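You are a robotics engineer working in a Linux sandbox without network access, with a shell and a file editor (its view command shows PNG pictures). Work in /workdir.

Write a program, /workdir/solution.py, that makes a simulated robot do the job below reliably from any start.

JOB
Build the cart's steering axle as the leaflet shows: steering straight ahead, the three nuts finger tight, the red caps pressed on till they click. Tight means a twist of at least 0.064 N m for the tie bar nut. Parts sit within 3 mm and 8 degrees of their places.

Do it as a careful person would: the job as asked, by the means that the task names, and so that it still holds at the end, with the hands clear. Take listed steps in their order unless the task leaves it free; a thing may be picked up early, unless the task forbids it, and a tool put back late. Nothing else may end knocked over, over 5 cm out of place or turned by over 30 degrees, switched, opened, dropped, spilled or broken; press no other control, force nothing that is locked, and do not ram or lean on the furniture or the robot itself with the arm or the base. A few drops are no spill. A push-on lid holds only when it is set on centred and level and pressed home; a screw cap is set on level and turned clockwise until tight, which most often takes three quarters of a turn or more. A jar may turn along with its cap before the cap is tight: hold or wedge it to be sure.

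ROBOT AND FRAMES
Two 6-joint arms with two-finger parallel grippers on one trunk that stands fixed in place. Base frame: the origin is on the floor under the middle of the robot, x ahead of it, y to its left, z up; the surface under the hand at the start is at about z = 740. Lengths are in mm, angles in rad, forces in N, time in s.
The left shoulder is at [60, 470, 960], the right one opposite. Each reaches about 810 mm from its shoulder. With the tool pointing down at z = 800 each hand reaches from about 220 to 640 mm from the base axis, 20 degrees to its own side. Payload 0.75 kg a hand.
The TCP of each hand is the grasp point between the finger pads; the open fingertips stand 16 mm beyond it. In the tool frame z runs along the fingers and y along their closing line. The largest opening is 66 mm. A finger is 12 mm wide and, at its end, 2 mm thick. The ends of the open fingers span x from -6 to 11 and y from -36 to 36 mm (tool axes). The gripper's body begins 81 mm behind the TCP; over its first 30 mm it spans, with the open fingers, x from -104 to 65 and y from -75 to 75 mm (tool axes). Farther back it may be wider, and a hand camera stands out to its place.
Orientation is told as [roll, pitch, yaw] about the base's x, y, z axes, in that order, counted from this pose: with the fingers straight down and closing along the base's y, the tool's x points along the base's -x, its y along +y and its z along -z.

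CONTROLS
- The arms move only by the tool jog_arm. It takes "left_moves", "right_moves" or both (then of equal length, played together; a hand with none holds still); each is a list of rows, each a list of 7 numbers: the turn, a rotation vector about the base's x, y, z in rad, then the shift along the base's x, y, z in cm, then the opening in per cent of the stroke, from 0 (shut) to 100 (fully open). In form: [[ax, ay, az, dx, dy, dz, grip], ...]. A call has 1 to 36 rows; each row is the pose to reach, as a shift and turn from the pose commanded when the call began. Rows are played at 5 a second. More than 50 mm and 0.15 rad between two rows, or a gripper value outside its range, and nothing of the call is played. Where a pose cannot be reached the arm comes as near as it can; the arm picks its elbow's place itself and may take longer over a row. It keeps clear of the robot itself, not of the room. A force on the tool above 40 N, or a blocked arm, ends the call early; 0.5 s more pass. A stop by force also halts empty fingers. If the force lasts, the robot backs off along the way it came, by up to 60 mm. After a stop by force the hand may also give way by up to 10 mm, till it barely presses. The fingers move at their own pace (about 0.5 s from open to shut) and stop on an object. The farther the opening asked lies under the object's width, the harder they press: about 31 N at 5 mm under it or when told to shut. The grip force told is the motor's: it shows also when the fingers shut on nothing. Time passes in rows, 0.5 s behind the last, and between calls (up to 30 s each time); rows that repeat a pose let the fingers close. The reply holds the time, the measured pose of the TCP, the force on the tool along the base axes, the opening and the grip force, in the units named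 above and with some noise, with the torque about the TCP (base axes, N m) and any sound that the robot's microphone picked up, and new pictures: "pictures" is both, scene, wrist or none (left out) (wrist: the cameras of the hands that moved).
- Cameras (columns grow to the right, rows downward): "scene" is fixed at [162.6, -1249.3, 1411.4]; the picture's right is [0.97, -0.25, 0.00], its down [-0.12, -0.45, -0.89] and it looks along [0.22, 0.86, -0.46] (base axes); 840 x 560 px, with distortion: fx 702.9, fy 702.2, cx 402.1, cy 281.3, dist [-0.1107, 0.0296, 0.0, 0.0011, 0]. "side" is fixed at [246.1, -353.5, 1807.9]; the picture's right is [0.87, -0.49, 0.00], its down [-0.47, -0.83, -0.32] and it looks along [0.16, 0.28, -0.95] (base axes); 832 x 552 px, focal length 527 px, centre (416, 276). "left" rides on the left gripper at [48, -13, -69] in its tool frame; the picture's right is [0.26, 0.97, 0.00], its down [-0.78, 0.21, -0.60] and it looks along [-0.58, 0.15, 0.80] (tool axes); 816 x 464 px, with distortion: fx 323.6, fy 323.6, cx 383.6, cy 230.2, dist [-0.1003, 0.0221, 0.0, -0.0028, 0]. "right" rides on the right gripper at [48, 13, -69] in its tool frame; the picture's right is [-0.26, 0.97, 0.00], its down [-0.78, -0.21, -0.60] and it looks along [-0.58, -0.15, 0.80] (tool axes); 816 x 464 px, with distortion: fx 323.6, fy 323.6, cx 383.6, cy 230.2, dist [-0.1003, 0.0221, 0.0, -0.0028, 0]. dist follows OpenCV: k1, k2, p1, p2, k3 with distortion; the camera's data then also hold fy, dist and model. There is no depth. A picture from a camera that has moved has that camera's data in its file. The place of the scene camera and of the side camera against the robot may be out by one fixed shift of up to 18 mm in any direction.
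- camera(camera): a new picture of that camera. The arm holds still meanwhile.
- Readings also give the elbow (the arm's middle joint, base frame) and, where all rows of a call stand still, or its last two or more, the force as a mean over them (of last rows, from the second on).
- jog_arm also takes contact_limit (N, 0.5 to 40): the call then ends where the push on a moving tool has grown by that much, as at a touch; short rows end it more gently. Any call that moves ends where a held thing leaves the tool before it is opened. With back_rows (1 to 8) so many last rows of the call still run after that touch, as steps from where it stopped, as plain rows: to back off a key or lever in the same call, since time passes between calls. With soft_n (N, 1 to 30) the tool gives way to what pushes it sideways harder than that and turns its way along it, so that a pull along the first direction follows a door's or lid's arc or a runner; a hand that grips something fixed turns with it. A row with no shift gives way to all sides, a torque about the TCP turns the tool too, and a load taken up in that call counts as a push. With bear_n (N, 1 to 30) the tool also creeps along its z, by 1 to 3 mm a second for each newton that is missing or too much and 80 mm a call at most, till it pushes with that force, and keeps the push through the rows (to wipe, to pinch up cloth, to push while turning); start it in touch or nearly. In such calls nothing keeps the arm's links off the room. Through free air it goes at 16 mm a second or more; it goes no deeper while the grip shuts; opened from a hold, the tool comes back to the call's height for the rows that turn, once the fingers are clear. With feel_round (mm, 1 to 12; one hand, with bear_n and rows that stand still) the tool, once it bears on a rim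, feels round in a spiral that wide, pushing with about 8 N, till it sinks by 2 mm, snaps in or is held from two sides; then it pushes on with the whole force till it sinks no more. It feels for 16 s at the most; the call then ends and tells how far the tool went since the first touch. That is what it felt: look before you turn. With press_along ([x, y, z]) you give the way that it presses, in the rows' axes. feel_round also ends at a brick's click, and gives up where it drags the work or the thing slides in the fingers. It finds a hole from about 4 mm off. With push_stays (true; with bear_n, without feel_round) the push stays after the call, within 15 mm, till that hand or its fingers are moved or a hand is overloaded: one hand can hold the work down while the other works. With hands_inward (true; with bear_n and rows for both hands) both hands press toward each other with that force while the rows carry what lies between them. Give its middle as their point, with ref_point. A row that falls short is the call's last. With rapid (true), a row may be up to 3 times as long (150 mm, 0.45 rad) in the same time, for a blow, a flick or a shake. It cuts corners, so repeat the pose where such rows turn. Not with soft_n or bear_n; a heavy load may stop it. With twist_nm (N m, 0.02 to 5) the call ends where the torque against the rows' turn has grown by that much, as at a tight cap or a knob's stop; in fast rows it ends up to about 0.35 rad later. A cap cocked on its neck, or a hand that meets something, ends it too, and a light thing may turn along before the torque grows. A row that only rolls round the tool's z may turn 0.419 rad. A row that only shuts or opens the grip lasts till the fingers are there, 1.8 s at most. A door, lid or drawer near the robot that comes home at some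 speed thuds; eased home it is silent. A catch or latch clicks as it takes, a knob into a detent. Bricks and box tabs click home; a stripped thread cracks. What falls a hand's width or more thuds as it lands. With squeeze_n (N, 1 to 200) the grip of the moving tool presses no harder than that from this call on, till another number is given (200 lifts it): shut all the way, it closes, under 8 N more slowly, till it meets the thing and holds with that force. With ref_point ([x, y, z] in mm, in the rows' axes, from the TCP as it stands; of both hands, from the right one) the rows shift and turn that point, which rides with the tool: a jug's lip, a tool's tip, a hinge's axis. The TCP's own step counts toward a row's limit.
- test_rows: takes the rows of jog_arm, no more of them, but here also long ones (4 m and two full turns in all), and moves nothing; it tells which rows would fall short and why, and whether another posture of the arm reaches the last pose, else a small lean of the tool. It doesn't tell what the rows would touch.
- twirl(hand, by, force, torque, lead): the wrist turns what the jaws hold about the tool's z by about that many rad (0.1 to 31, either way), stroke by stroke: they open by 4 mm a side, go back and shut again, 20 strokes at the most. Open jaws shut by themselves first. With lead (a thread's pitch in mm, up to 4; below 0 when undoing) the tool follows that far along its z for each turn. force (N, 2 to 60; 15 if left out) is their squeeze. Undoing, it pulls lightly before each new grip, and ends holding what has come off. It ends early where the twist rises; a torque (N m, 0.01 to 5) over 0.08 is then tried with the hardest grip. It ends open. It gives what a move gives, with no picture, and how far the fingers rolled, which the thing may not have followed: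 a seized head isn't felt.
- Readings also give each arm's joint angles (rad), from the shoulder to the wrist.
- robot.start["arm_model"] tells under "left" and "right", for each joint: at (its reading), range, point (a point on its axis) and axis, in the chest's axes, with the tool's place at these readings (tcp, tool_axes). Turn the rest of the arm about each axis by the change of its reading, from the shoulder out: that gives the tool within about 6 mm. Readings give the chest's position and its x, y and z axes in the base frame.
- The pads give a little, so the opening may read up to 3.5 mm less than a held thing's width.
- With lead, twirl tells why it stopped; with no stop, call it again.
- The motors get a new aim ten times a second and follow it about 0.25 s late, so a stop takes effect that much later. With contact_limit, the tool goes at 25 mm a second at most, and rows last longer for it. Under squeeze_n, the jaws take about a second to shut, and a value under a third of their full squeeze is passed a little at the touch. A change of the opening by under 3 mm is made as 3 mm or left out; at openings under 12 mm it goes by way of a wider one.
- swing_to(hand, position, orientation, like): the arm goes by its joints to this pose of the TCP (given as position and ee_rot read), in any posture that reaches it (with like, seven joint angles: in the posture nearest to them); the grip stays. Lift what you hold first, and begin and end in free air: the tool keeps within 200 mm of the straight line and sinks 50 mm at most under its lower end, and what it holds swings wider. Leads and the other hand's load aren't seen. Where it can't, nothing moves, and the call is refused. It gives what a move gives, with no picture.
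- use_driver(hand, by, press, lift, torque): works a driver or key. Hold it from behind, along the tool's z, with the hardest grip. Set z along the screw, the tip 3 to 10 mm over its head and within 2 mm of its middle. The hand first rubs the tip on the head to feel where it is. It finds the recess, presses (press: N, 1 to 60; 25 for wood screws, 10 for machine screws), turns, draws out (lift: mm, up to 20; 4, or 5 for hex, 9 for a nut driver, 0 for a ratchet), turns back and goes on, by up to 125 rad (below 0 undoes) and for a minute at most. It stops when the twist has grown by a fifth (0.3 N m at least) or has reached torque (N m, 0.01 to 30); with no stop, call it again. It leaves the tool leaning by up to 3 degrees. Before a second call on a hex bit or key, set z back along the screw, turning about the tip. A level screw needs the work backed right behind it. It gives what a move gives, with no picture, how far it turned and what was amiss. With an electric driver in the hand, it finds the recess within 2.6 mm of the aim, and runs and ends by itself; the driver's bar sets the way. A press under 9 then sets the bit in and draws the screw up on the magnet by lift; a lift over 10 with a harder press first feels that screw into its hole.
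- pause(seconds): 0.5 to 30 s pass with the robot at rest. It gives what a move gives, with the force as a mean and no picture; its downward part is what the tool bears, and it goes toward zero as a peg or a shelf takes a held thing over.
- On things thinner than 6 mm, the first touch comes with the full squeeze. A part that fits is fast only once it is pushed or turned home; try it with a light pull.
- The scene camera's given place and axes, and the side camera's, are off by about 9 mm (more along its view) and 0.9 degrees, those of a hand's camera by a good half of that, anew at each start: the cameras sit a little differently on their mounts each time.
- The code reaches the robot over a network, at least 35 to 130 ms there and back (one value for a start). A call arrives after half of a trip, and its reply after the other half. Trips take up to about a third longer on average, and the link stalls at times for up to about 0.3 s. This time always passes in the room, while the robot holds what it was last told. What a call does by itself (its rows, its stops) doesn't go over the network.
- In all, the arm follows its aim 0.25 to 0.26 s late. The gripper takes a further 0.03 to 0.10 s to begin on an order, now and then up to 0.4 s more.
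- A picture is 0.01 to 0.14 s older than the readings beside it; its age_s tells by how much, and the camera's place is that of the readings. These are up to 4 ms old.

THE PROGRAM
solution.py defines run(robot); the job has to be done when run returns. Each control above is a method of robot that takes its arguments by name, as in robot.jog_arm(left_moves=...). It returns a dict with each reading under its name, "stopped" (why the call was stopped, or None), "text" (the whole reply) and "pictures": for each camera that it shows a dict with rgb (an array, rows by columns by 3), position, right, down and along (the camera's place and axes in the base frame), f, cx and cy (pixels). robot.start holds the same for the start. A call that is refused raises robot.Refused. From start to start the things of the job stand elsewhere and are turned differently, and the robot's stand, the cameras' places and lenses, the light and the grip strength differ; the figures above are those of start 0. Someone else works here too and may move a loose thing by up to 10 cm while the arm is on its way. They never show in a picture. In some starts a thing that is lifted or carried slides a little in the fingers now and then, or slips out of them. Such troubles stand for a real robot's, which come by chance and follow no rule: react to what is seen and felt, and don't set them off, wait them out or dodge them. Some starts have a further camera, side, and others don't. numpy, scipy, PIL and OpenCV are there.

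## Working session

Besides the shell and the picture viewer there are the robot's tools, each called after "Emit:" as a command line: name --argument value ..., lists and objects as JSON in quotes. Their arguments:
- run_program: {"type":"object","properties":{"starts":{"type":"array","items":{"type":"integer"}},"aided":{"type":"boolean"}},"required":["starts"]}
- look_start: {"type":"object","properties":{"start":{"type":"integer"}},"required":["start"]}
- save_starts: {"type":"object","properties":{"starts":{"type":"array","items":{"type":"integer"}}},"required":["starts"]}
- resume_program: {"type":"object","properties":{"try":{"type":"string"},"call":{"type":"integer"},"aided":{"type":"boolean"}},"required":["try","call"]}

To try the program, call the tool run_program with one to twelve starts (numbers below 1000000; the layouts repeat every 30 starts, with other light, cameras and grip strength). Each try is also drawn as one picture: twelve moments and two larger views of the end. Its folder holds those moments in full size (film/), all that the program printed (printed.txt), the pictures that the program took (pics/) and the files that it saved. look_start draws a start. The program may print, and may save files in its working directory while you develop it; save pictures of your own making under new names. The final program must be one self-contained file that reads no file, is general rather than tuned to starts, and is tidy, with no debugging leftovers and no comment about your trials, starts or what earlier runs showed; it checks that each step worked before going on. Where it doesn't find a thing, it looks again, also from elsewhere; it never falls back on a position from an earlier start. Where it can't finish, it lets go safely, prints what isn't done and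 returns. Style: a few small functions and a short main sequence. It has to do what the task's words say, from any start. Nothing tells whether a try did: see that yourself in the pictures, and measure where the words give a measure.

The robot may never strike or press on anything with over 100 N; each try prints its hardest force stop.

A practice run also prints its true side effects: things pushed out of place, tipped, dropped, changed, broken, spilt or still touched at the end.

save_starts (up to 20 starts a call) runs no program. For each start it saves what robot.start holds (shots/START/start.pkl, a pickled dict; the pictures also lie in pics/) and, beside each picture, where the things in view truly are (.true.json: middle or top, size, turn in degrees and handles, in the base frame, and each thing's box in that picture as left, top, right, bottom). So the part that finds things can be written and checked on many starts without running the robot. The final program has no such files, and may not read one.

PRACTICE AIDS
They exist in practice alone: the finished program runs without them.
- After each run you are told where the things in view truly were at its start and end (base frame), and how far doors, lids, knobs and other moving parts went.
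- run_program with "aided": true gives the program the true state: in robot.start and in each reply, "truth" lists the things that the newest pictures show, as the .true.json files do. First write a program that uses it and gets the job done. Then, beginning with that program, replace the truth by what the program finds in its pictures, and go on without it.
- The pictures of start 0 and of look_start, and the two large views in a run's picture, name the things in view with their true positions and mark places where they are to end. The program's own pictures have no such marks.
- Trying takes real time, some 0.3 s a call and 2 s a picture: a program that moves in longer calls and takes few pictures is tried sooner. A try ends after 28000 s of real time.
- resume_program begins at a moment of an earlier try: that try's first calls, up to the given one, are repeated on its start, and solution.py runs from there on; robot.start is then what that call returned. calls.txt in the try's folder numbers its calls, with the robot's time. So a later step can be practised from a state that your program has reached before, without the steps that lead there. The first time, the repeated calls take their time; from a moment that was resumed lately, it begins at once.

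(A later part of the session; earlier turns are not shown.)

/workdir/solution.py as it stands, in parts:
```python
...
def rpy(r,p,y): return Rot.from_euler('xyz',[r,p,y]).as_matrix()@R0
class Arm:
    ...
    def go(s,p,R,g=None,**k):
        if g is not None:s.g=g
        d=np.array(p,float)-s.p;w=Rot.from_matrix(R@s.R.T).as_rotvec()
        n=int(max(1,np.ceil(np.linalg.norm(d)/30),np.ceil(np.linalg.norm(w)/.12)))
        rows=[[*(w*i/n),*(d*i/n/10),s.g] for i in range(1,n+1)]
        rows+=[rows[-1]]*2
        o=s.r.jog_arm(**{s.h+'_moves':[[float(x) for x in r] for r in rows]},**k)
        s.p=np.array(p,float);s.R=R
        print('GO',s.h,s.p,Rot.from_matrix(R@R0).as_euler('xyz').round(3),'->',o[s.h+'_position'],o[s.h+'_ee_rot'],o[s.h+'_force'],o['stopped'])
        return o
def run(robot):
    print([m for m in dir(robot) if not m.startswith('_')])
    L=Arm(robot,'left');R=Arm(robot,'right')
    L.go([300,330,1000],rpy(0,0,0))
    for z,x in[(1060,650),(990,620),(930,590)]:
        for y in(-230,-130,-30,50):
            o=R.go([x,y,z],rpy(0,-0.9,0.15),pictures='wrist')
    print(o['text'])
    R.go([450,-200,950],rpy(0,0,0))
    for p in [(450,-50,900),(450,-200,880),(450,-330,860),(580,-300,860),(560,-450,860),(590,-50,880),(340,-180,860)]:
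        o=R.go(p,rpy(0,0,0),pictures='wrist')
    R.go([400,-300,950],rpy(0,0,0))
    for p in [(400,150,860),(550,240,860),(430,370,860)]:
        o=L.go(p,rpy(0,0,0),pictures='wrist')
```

View /workdir/v/a.png

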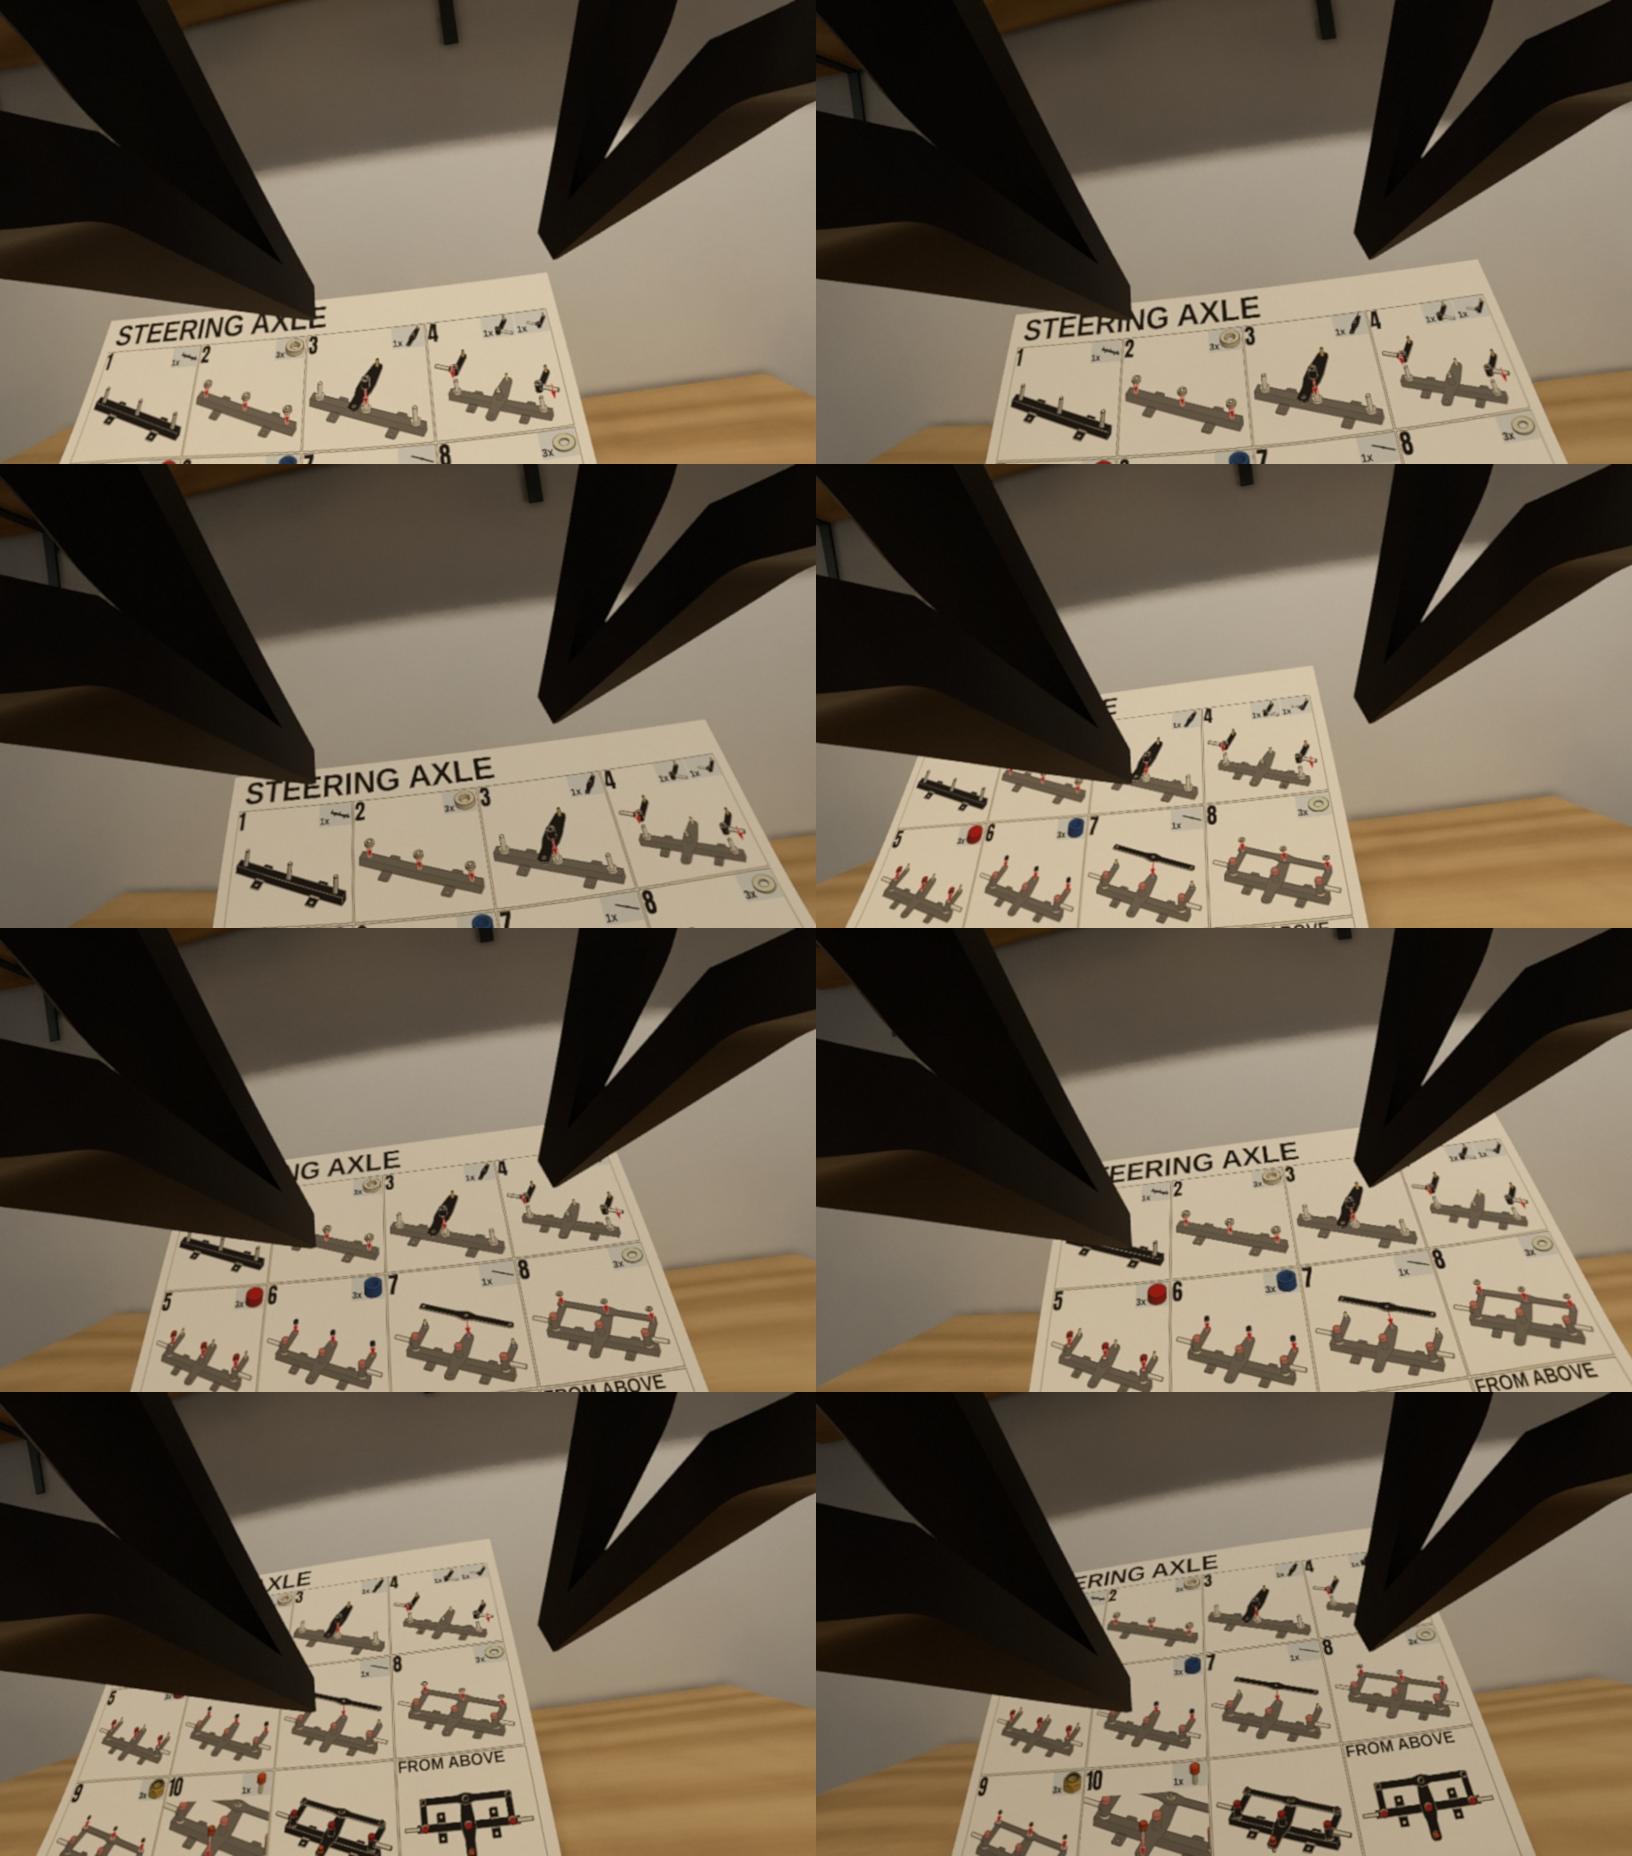

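```bash
cd /workdir; python3 - <<'EOF'
s=open('solution.py').read()
s=s[:s.index('def run')]
s=s.replace("        return o\n","        if np.linalg.norm(s.p-o[s.h+'_position'])>25: print({k:v for k,v in o.items() if k not in('pictures',) and not k.startswith(('left_','right_'))}); s.p=np.array(o[s.h+'_position'])\n        return o\n")
s+='''
def run(robot):
    L=Arm(robot,'left');R=Arm(robot,'right')
    L.go([300,330,1000],rpy(0,0,0))
    R.go([650,-130,1060],rpy(0,-0.9,0.15))
    R.go([650,-30,1060],rpy(0,-0.9,0.15))
    n=np.array([-0.9,0,0.43])
    for z in (960,880,800):
        c=np.array([690+(z-745)*0.47,0,z])
        for y in(-250,-150):
            o=R.go(c+n*70+[0,y-5,12],rpy(0,-0.5,0.15),pictures='wrist')
    R.go([450,-300,950],rpy(0,0,0))
    for p in [(450,-50,880),(450,-170,860),(400,-330,820),(580,-300,840),(560,-450,850),(590,-50,850),(590,-170,830),(310,-180,840),(430,-530,790)]:
        o=R.go(p,rpy(0,0,0),pictures='wrist')
    R.go([300,-400,1000],rpy(0,0,0))
    L.go([600,100,1040],rpy(0,-0.5,-.15))
    for z in (960,880,800):
        c=np.array([690+(z-745)*0.47,0,z])
        for y in(50,-50):
            o=L.go(c+n*70+[0,y+5,12],rpy(0,-0.5,-0.15),pictures='wrist')
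    L.go([500,100,950],rpy(0,0,0))
    for p in [(400,150,800),(550,240,830),(440,380,790)]:
        o=L.go(p,rpy(0,0,0),pictures='wrist')
    L.go([500,100,950],rpy(0,0,0))
    o=L.go([450,90,860],rpy(0,0,0),pictures='wrist')
    o=L.go([450,90,860],rpy(0,0,0),g=30,pictures='wrist')
    o=L.go([450,90,860],rpy(0,0,0),g=0,pictures='wrist')
'''
open('solution.py','w').write(s)
EOF
```

```text
(no output)
```

Emit:
run_program --starts '[0]'

```text
start 0: the program ran to its end; ended at 71 s after 35 calls; force stops 0; side effects: none; picture: runs/004_start0/film.png
truly, at the start (base frame, mm): left steering knuckle middle [553.0, 240.0, 768.0], turned 54.0 degrees; right steering knuckle middle [601.0, -301.0, 768.0], turned 23.0 degrees; steering yoke middle [551.0, -456.0, 768.0], turned 80.0 degrees; steering tie bar middle [581.0, -50.0, 768.0], turned -90.0 degrees; thrust collar middle [397.0, 170.0, 756.0], turned 20.0 degrees; link spacer middle [361.0, 127.0, 757.0], turned -2.0 degrees; tie bar washer middle [385.0, -282.0, 762.0], turned -90.0 degrees; thrust collar middle [304.0, 253.0, 756.0], turned 137.0 degrees; link spacer middle [392.0, 262.0, 757.0], turned 93.0 degrees; tie bar washer middle [385.0, -334.0, 762.0], turned -90.0 degrees; thrust collar middle [315.0, 322.0, 756.0], turned -114.0 degrees; link spacer middle [433.0, 384.0, 748.0], turned 178.0 degrees; tie bar washer middle [385.0, -386.0, 762.0], turned -90.0 degrees; drawbar pin middle [286.0, -177.0, 762.0], turned -132.0 degrees; tie bar nut middle [410.0, -542.0, 744.0], turned 70.0 degrees; kingpin cap middle [527.0, 36.0, 759.0], turned -104.0 degrees
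truly, at the end (base frame, mm): left steering knuckle middle [553.0, 240.0, 768.0], turned 54.0 degrees; right steering knuckle middle [601.0, -301.0, 768.0], turned 23.0 degrees; steering yoke middle [551.0, -456.0, 768.0], turned 80.0 degrees; steering tie bar middle [581.0, -50.0, 768.0], turned -90.0 degrees; thrust collar middle [397.0, 170.0, 756.0], turned 20.0 degrees; link spacer middle [361.0, 127.0, 757.0], turned -2.0 degrees; tie bar washer middle [385.0, -282.0, 762.0], turned -90.0 degrees; thrust collar middle [304.0, 253.0, 756.0], turned 137.0 degrees; link spacer middle [392.0, 262.0, 757.0], turned 93.0 degrees; tie bar washer middle [385.0, -334.0, 762.0], turned -90.0 degrees; thrust collar middle [315.0, 322.0, 756.0], turned -114.0 degrees; link spacer middle [433.0, 384.0, 748.0], turned 178.0 degrees; tie bar washer middle [385.0, -386.0, 762.0], turned -90.0 degrees; drawbar pin middle [286.0, -177.0, 762.0], turned -132.0 degrees; tie bar nut middle [410.0, -542.0, 744.0], turned 70.0 degrees; kingpin cap middle [527.0, 36.0, 759.0], turned -104.0 degrees
.1, 960.0]\nchest axes: [[1.0, 0.0, 0.0], [0.0, 1.0, 0.0], [0.0, 0.0, 1.0]]", 'time_s': 54.1, 'left hand out of reach, approached as far as the arm can': 'row 1 (row 1: the arm is stretched; short by 24.0 mm and 0.0 rad)', "left joints allow a turn about the tool's z of": [3.491, -2.443], 'chest position': [-0.1, -0.1, 960.0], 'chest axes': [[1.0, 0.0, 0.0], [0.0, 1.0, 0.0], [0.0, 0.0, 1.0]]}
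GO left [500. 100. 950.] [0. 0. 0.] -> [577.0, 100.3, 970.3] [-0.011, -0.367, -0.119] [-2.1, 1.3, 0.7] None
{'stopped': None, 'text': "time_s: 55.1\nleft_position: [577.0, 100.3, 970.3]\nleft_ee_rot: [-0.011, -0.367, -0.119]\nleft_force: [-2.1, 1.3, 0.7]\nleft_torque: [-0.05, -0.08, -0.03]\nleft_opening: 66.0\nleft_gripper_force: 0.1\nleft_joint angles: [0.679, 1.018, 0.0, 0.25, -0.182, 1.555, 0.531]\nleft_elbow: [283.3, 289.9, 1067.1]\nleft hand out of reach, approached as far as the arm can: row 2 (row 2: the arm is stretched; short by 19.0 mm and 0.105 rad)\nright_position: [304.0, -401.3, 1006.0]\nright_ee_rot: [0.014, -0.314, 0.003]\nright_force: [0.6, 0.1, -1.9]\nright_torque: [0.02, -0.03, 0.0]\nright_opening: 66.0\nright_gripper_force: 0.0\nright_joint angles: [0.347, -0.534, 0.0, 2.281, -0.103, 1.096, 0.374]\nright_elbow: [-35.9, -505.1, 1248.0]\nleft joints allow a turn about the tool's z of: [3.491, -2.443]\nchest position: [-0.1, -0.1, 960.0]\nchest axes: [[1.0, 0.0, 0.0], [0.0, 1.0, 0.0], [0.0, 0.0, 1.0]]", 'time_s': 55.1, 'left hand out of reach, approached as far as the arm can': 'row 2 (row 2: the arm is stretched; short by 19.0 mm and 0.105 rad)', "left joints allow a turn about the tool's z of": [3.491, -2.443], 'chest position': [-0.1, -0.1, 960.0], 'chest axes': [[1.0, 0.0, 0.0], [0.0, 1.0, 0.0], [0.0, 0.0, 1.0]]}
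GO left [400. 150. 800.] [0. 0. 0.] -> [397.1, 153.4, 797.6] [0.0, -0.359, -0.114] [2.2, -3.2, -1.2] None
GO left [550. 240. 830.] [0. 0. 0.] -> [547.2, 239.5, 835.9] [-0.018, -0.366, -0.111] [-3.7, 2.0, -0.2] None
GO left [440. 380. 790.] [0. 0. 0.] -> [438.5, 377.3, 790.3] [-0.021, -0.356, -0.111] [2.5, -1.1, -2.4] None
GO left [500. 100. 950.] [0. 0. 0.] -> [498.8, 97.9, 953.8] [-0.01, -0.37, -0.119] [-3.4, 4.0, -1.8] None
GO left [450.  90. 860.] [0. 0. 0.] -> [451.6, 88.2, 863.7] [-0.012, -0.37, -0.113] [1.8, -1.6, 1.2] None
GO left [450.  90. 860.] [0. 0. 0.] -> [451.3, 88.5, 863.1] [-0.012, -0.37, -0.113] [1.1, -1.6, -0.2] None
GO left [450.  90. 860.] [0. 0. 0.] -> [451.3, 88.7, 863.0] [-0.01, -0.37, -0.112] [0.5, -0.4, 1.0] None
```

```bash
cd /workdir; python3 - <<'EOF'
import re
for l in open('runs/004_start0/printed.txt'):
    if l.startswith('GO'): print(l[:130].rstrip())
    else: print('   ',re.findall(r"'((?:left|right) hand[^']*)': '([^']*)'",l))
EOF
ls runs/004_start0/pics/*.png | tr '\n' ' '
```

```text
GO left [ 300.  330. 1000.] [0. 0. 0.] -> [301.0, 329.5, 1002.4] [-0.004, 0.005, 0.0] [2.0, -0.8, 0.8] None
GO right [ 650. -130. 1060.] [ 0.   -0.9   0.15] -> [649.7, -132.5, 1054.6] [0.002, -0.881, 0.157] [-6.0, -4.0, -0.8] None
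GO right [ 650.  -30. 1060.] [ 0.   -0.9   0.15] -> [648.9, -86.4, 1054.6] [-0.005, -0.892, 0.171] [-2.1, -3.0, 0.8] None
    [('right hand out of reach, approached as far as the arm can', 'row 2 (row 2: the arm is stretched; short by 8.0 mm and 0.0 rad)')]
GO right [ 728.05 -255.   1002.1 ] [-0.   -0.5   0.15] -> [664.6, -121.9, 1035.4] [-0.007, -0.803, 0.161] [-1.7, 0.0, -0.1] None
    [('right hand out of reach, approached as far as the arm can', 'row 2 (row 2: the arm is stretched; short by 17.0 mm and 0.035 rad)')]
GO right [ 728.05 -155.   1002.1 ] [-0.   -0.5   0.15] -> [667.8, -124.7, 1040.9] [0.004, -0.814, 0.159] [-0.3, -1.0, 0.1] None
    [('right hand out of reach, approached as far as the arm can', 'row 1 (row 1: the arm is stretched; short by 18.0 mm and 0.0 rad)')]
GO right [ 690.45 -255.    922.1 ] [-0.   -0.5   0.15] -> [688.3, -259.8, 908.8] [0.002, -0.79, 0.155] [5.8, 2.3, -0.8] None
GO right [ 690.45 -155.    922.1 ] [-0.   -0.5   0.15] -> [687.2, -157.4, 923.6] [0.009, -0.813, 0.159] [-4.0, -4.0, 0.0] None
GO right [ 652.85 -255.    842.1 ] [-0.   -0.5   0.15] -> [649.4, -258.6, 830.5] [0.003, -0.796, 0.155] [4.1, 1.6, -2.0] None
GO right [ 652.85 -155.    842.1 ] [-0.   -0.5   0.15] -> [648.8, -159.1, 844.3] [0.003, -0.817, 0.166] [-3.7, -2.6, 1.5] None
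GO right [ 450. -300.  950.] [0. 0. 0.] -> [450.0, -301.8, 952.1] [0.007, -0.313, 0.007] [2.5, 1.8, -0.8] None
GO right [450. -50. 880.] [0. 0. 0.] -> [447.1, -54.4, 881.1] [0.005, -0.319, 0.01] [-2.4, -3.9, -0.3] None
GO right [ 450. -170.  860.] [0. 0. 0.] -> [445.9, -174.2, 854.7] [-0.003, -0.305, 0.003] [3.0, 3.2, -1.4] None
GO right [ 400. -330.  820.] [0. 0. 0.] -> [396.9, -333.3, 822.5] [0.005, -0.311, 0.004] [2.4, 1.0, -1.2] None
GO right [ 580. -300.  840.] [0. 0. 0.] -> [573.3, -304.3, 842.6] [0.012, -0.318, 0.005] [-3.8, -1.5, 0.2] None
GO right [ 560. -450.  850.] [0. 0. 0.] -> [556.0, -452.5, 845.4] [0.015, -0.298, 0.002] [3.4, 0.2, -0.9] None
GO right [590. -50. 850.] [0. 0. 0.] -> [583.7, -83.7, 848.5] [0.009, -0.318, 0.007] [-2.1, -1.1, -0.2] None
    [('right hand out of reach, approached as far as the arm can', 'row 13 (row 13: joint 2 at its end (1 is at the shoulder); short by 4.0 mm and 0.0 rad)')]
GO right [ 590. -170.  830.] [0. 0. 0.] -> [589.3, -172.7, 818.8] [-0.007, -0.296, 0.004] [5.6, 3.3, -0.7] None
GO right [ 310. -180.  840.] [0. 0. 0.] -> [310.9, -184.0, 843.3] [-0.005, -0.318, 0.009] [1.6, 2.9, -0.6] None
GO right [ 430. -530.  790.] [0. 0. 0.] -> [430.1, -527.6, 798.9] [0.019, -0.321, 0.003] [-1.7, -0.1, 1.3] None
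GO right [ 300. -400. 1000.] [0. 0. 0.] -> [302.9, -401.5, 1004.0] [0.013, -0.309, 0.004] [0.4, 0.1, -2.0] None
GO left [ 600.  100. 1040.] [ 0.   -0.5  -0.15] -> [583.6, 117.1, 1030.7] [-0.011, -0.462, -0.136] [-1.8, 1.5, 0.0] None
    [('left hand out of reach, approached as far as the arm can', 'row 13 (row 13: the arm is stretched; short by 24.0 mm and 0.035 rad)')]
GO left [ 728.05   55.   1002.1 ] [ 0.   -0.5  -0.15] -> [584.3, 117.0, 1029.5] [-0.01, -0.463, -0.138] [-0.2, 1.1, 0.9] None
    [('left hand out of reach, approached as far as the arm can', 'row 1 (row 1: the arm is stretched; short by 24.0 mm and 0.0 rad)')]
GO left [ 728.05  -45.   1002.1 ] [ 0.   -0.5  -0.15] -> [584.4, 116.7, 1028.4] [-0.009, -0.461, -0.138] [-1.1, 0.8, 0.0] None
    [('left hand out of reach, approached as far as the arm can', 'row 1 (row 1: the arm is stretched; short by 27.0 mm and 0.0 rad)')]
GO left [690.45  55.   922.1 ] [ 0.   -0.5  -0.15] -> [585.0, 116.1, 1025.7] [-0.007, -0.459, -0.143] [-1.1, 1.2, 0.9] None
    [('left hand out of reach, approached as far as the arm can', 'row 1 (row 1: the arm is stretched; short by 23.0 mm and 0.0 rad)')]
GO left [690.45 -45.   922.1 ] [ 0.   -0.5  -0.15] -> [586.0, 115.4, 1024.2] [-0.007, -0.461, -0.143] [-0.7, 0.4, 0.7] None
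    [('left hand out of reach, approached as far as the arm can', 'row 1 (row 1: the arm is stretched; short by 27.0 mm and 0.0 rad)')]
GO left [652.85  55.   842.1 ] [ 0.   -0.5  -0.15] -> [598.6, 101.8, 982.2] [-0.014, -0.469, -0.145] [1.1, -0.6, 0.5] None
    [('left hand out of reach, approached as far as the arm can', 'row 2 (row 2: the arm is stretched; short by 10.0 mm and 0.0 rad)')]
GO left [652.85 -45.   842.1 ] [ 0.   -0.5  -0.15] -> [598.7, 101.7, 981.0] [-0.014, -0.469, -0.145] [0.0, 0.7, 0.8] None
    [('left hand out of reach, approached as far as the arm can', 'row 1 (row 1: the arm is stretched; short by 24.0 mm and 0.0 rad)')]
GO left [500. 100. 950.] [0. 0. 0.] -> [577.0, 100.3, 970.3] [-0.011, -0.367, -0.119] [-2.1, 1.3, 0.7] None
    [('left hand out of reach, approached as far as the arm can', 'row 2 (row 2: the arm is stretched; short by 19.0 mm and 0.105 rad)')]
GO left [400. 150. 800.] [0. 0. 0.] -> [397.1, 153.4, 797.6] [0.0, -0.359, -0.114] [2.2, -3.2, -1.2] None
GO left [550. 240. 830.] [0. 0. 0.] -> [547.2, 239.5, 835.9] [-0.018, -0.366, -0.111] [-3.7, 2.0, -0.2] None
GO left [440. 380. 790.] [0. 0. 0.] -> [438.5, 377.3, 790.3] [-0.021, -0.356, -0.111] [2.5, -1.1, -2.4] None
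GO left [500. 100. 950.] [0. 0. 0.] -> [498.8, 97.9, 953.8] [-0.01, -0.37, -0.119] [-3.4, 4.0, -1.8] None
GO left [450.  90. 860.] [0. 0. 0.] -> [451.6, 88.2, 863.7] [-0.012, -0.37, -0.113] [1.8, -1.6, 1.2] None
GO left [450.  90. 860.] [0. 0. 0.] -> [451.3, 88.5, 863.1] [-0.012, -0.37, -0.113] [1.1, -1.6, -0.2] None
GO left [450.  90. 860.] [0. 0. 0.] -> [451.3, 88.7, 863.0] [-0.01, -0.37, -0.112] [0.5, -0.4, 1.0] None
runs/004_start0/pics/000_left.png runs/004_start0/pics/000_right.png runs/004_start0/pics/000_scene.png runs/004_start0/pics/000_side.png runs/004_start0/pics/005_right.png runs/004_start0/pics/006_right.png runs/004_start0/pics/007_right.png runs/004_start0/pics/009_right.png runs/004_start0/pics/010_right.png runs/004_start0/pics/011_right.png runs/004_start0/pics/014_right.png runs/004_start0/pics/016_right.png runs/004_start0/pics/017_right.png runs/004_start0/pics/018_right.png runs/004_start0/pics/020_right.png runs/004_start0/pics/021_right.png runs/004_start0/pics/023_right.png runs/004_start0/pics/024_right.png runs/004_start0/pics/025_right.png runs/004_start0/pics/030_left.png runs/004_start0/pics/031_left.png runs/004_start0/pics/032_left.png runs/004_start0/pics/033_left.png runs/004_start0/pics/034_left.png runs/004_start0/pics/035_left.png runs/004_start0/pics/038_left.png runs/004_start0/pics/039_left.png runs/004_start0/pics/041_left.png runs/004_start0/pics/044_left.png runs/004_start0/pics/045_left.png runs/004_start0/pics/046_left.png 
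```

```bash
cd /workdir; python3 -c "
import cv2,numpy as np
ims=[cv2.imread(f'runs/004_start0/pics/{n}_right.png')[::-1,::-1] for n in ['007','009','010','011']]
ims=[cv2.resize(i[130:,100:750],None,fx=1.5,fy=1.5,interpolation=cv2.INTER_CUBIC) for i in ims]
a=np.vstack([np.hstack(ims[i:i+2]) for i in range(0,4,2)])
cv2.imwrite('v/a.png',np.clip(a*1.3,0,255).astype('uint8'))"
```

```text
(no output)
```

View /workdir/v/a.png

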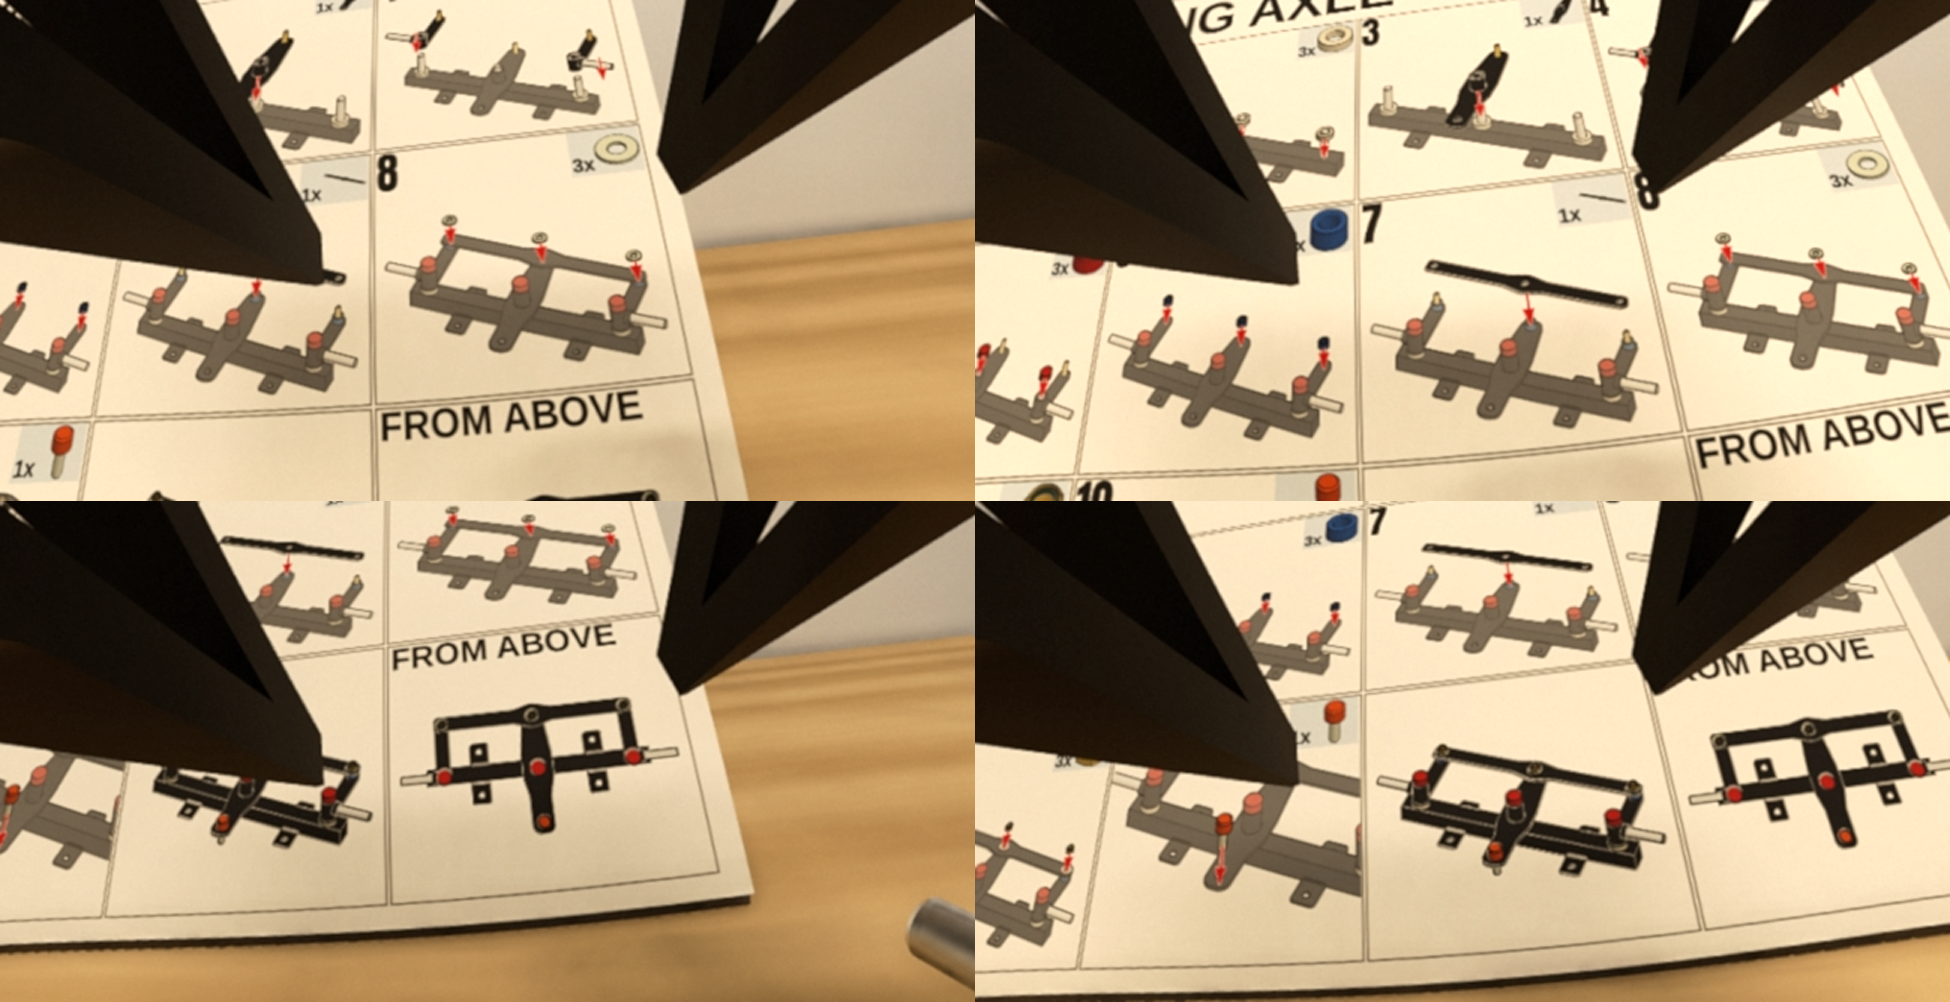

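```bash
cd /workdir; python3 -c "
import cv2,numpy as np
ims=[cv2.imread(f'runs/004_start0/pics/{n}.png')[::-1,::-1] for n in ['014_right','016_right','017_right','018_right','020_right','021_right','024_right','025_right']]
a=np.vstack([np.hstack(ims[i:i+2]) for i in range(0,8,2)])
cv2.imwrite('v/a.png',(255*(a/255.)**0.7).astype('uint8'))
ims=[cv2.imread(f'runs/004_start0/pics/{n}.png')[::-1,::-1] for n in ['038_left','039_left','041_left','044_left','045_left','046_left']]
a=np.vstack([np.hstack(ims[i:i+2]) for i in range(0,6,2)])
cv2.imwrite('v/b.png',(255*(a/255.)**0.7).astype('uint8'))"
```

```text
(no output)
```

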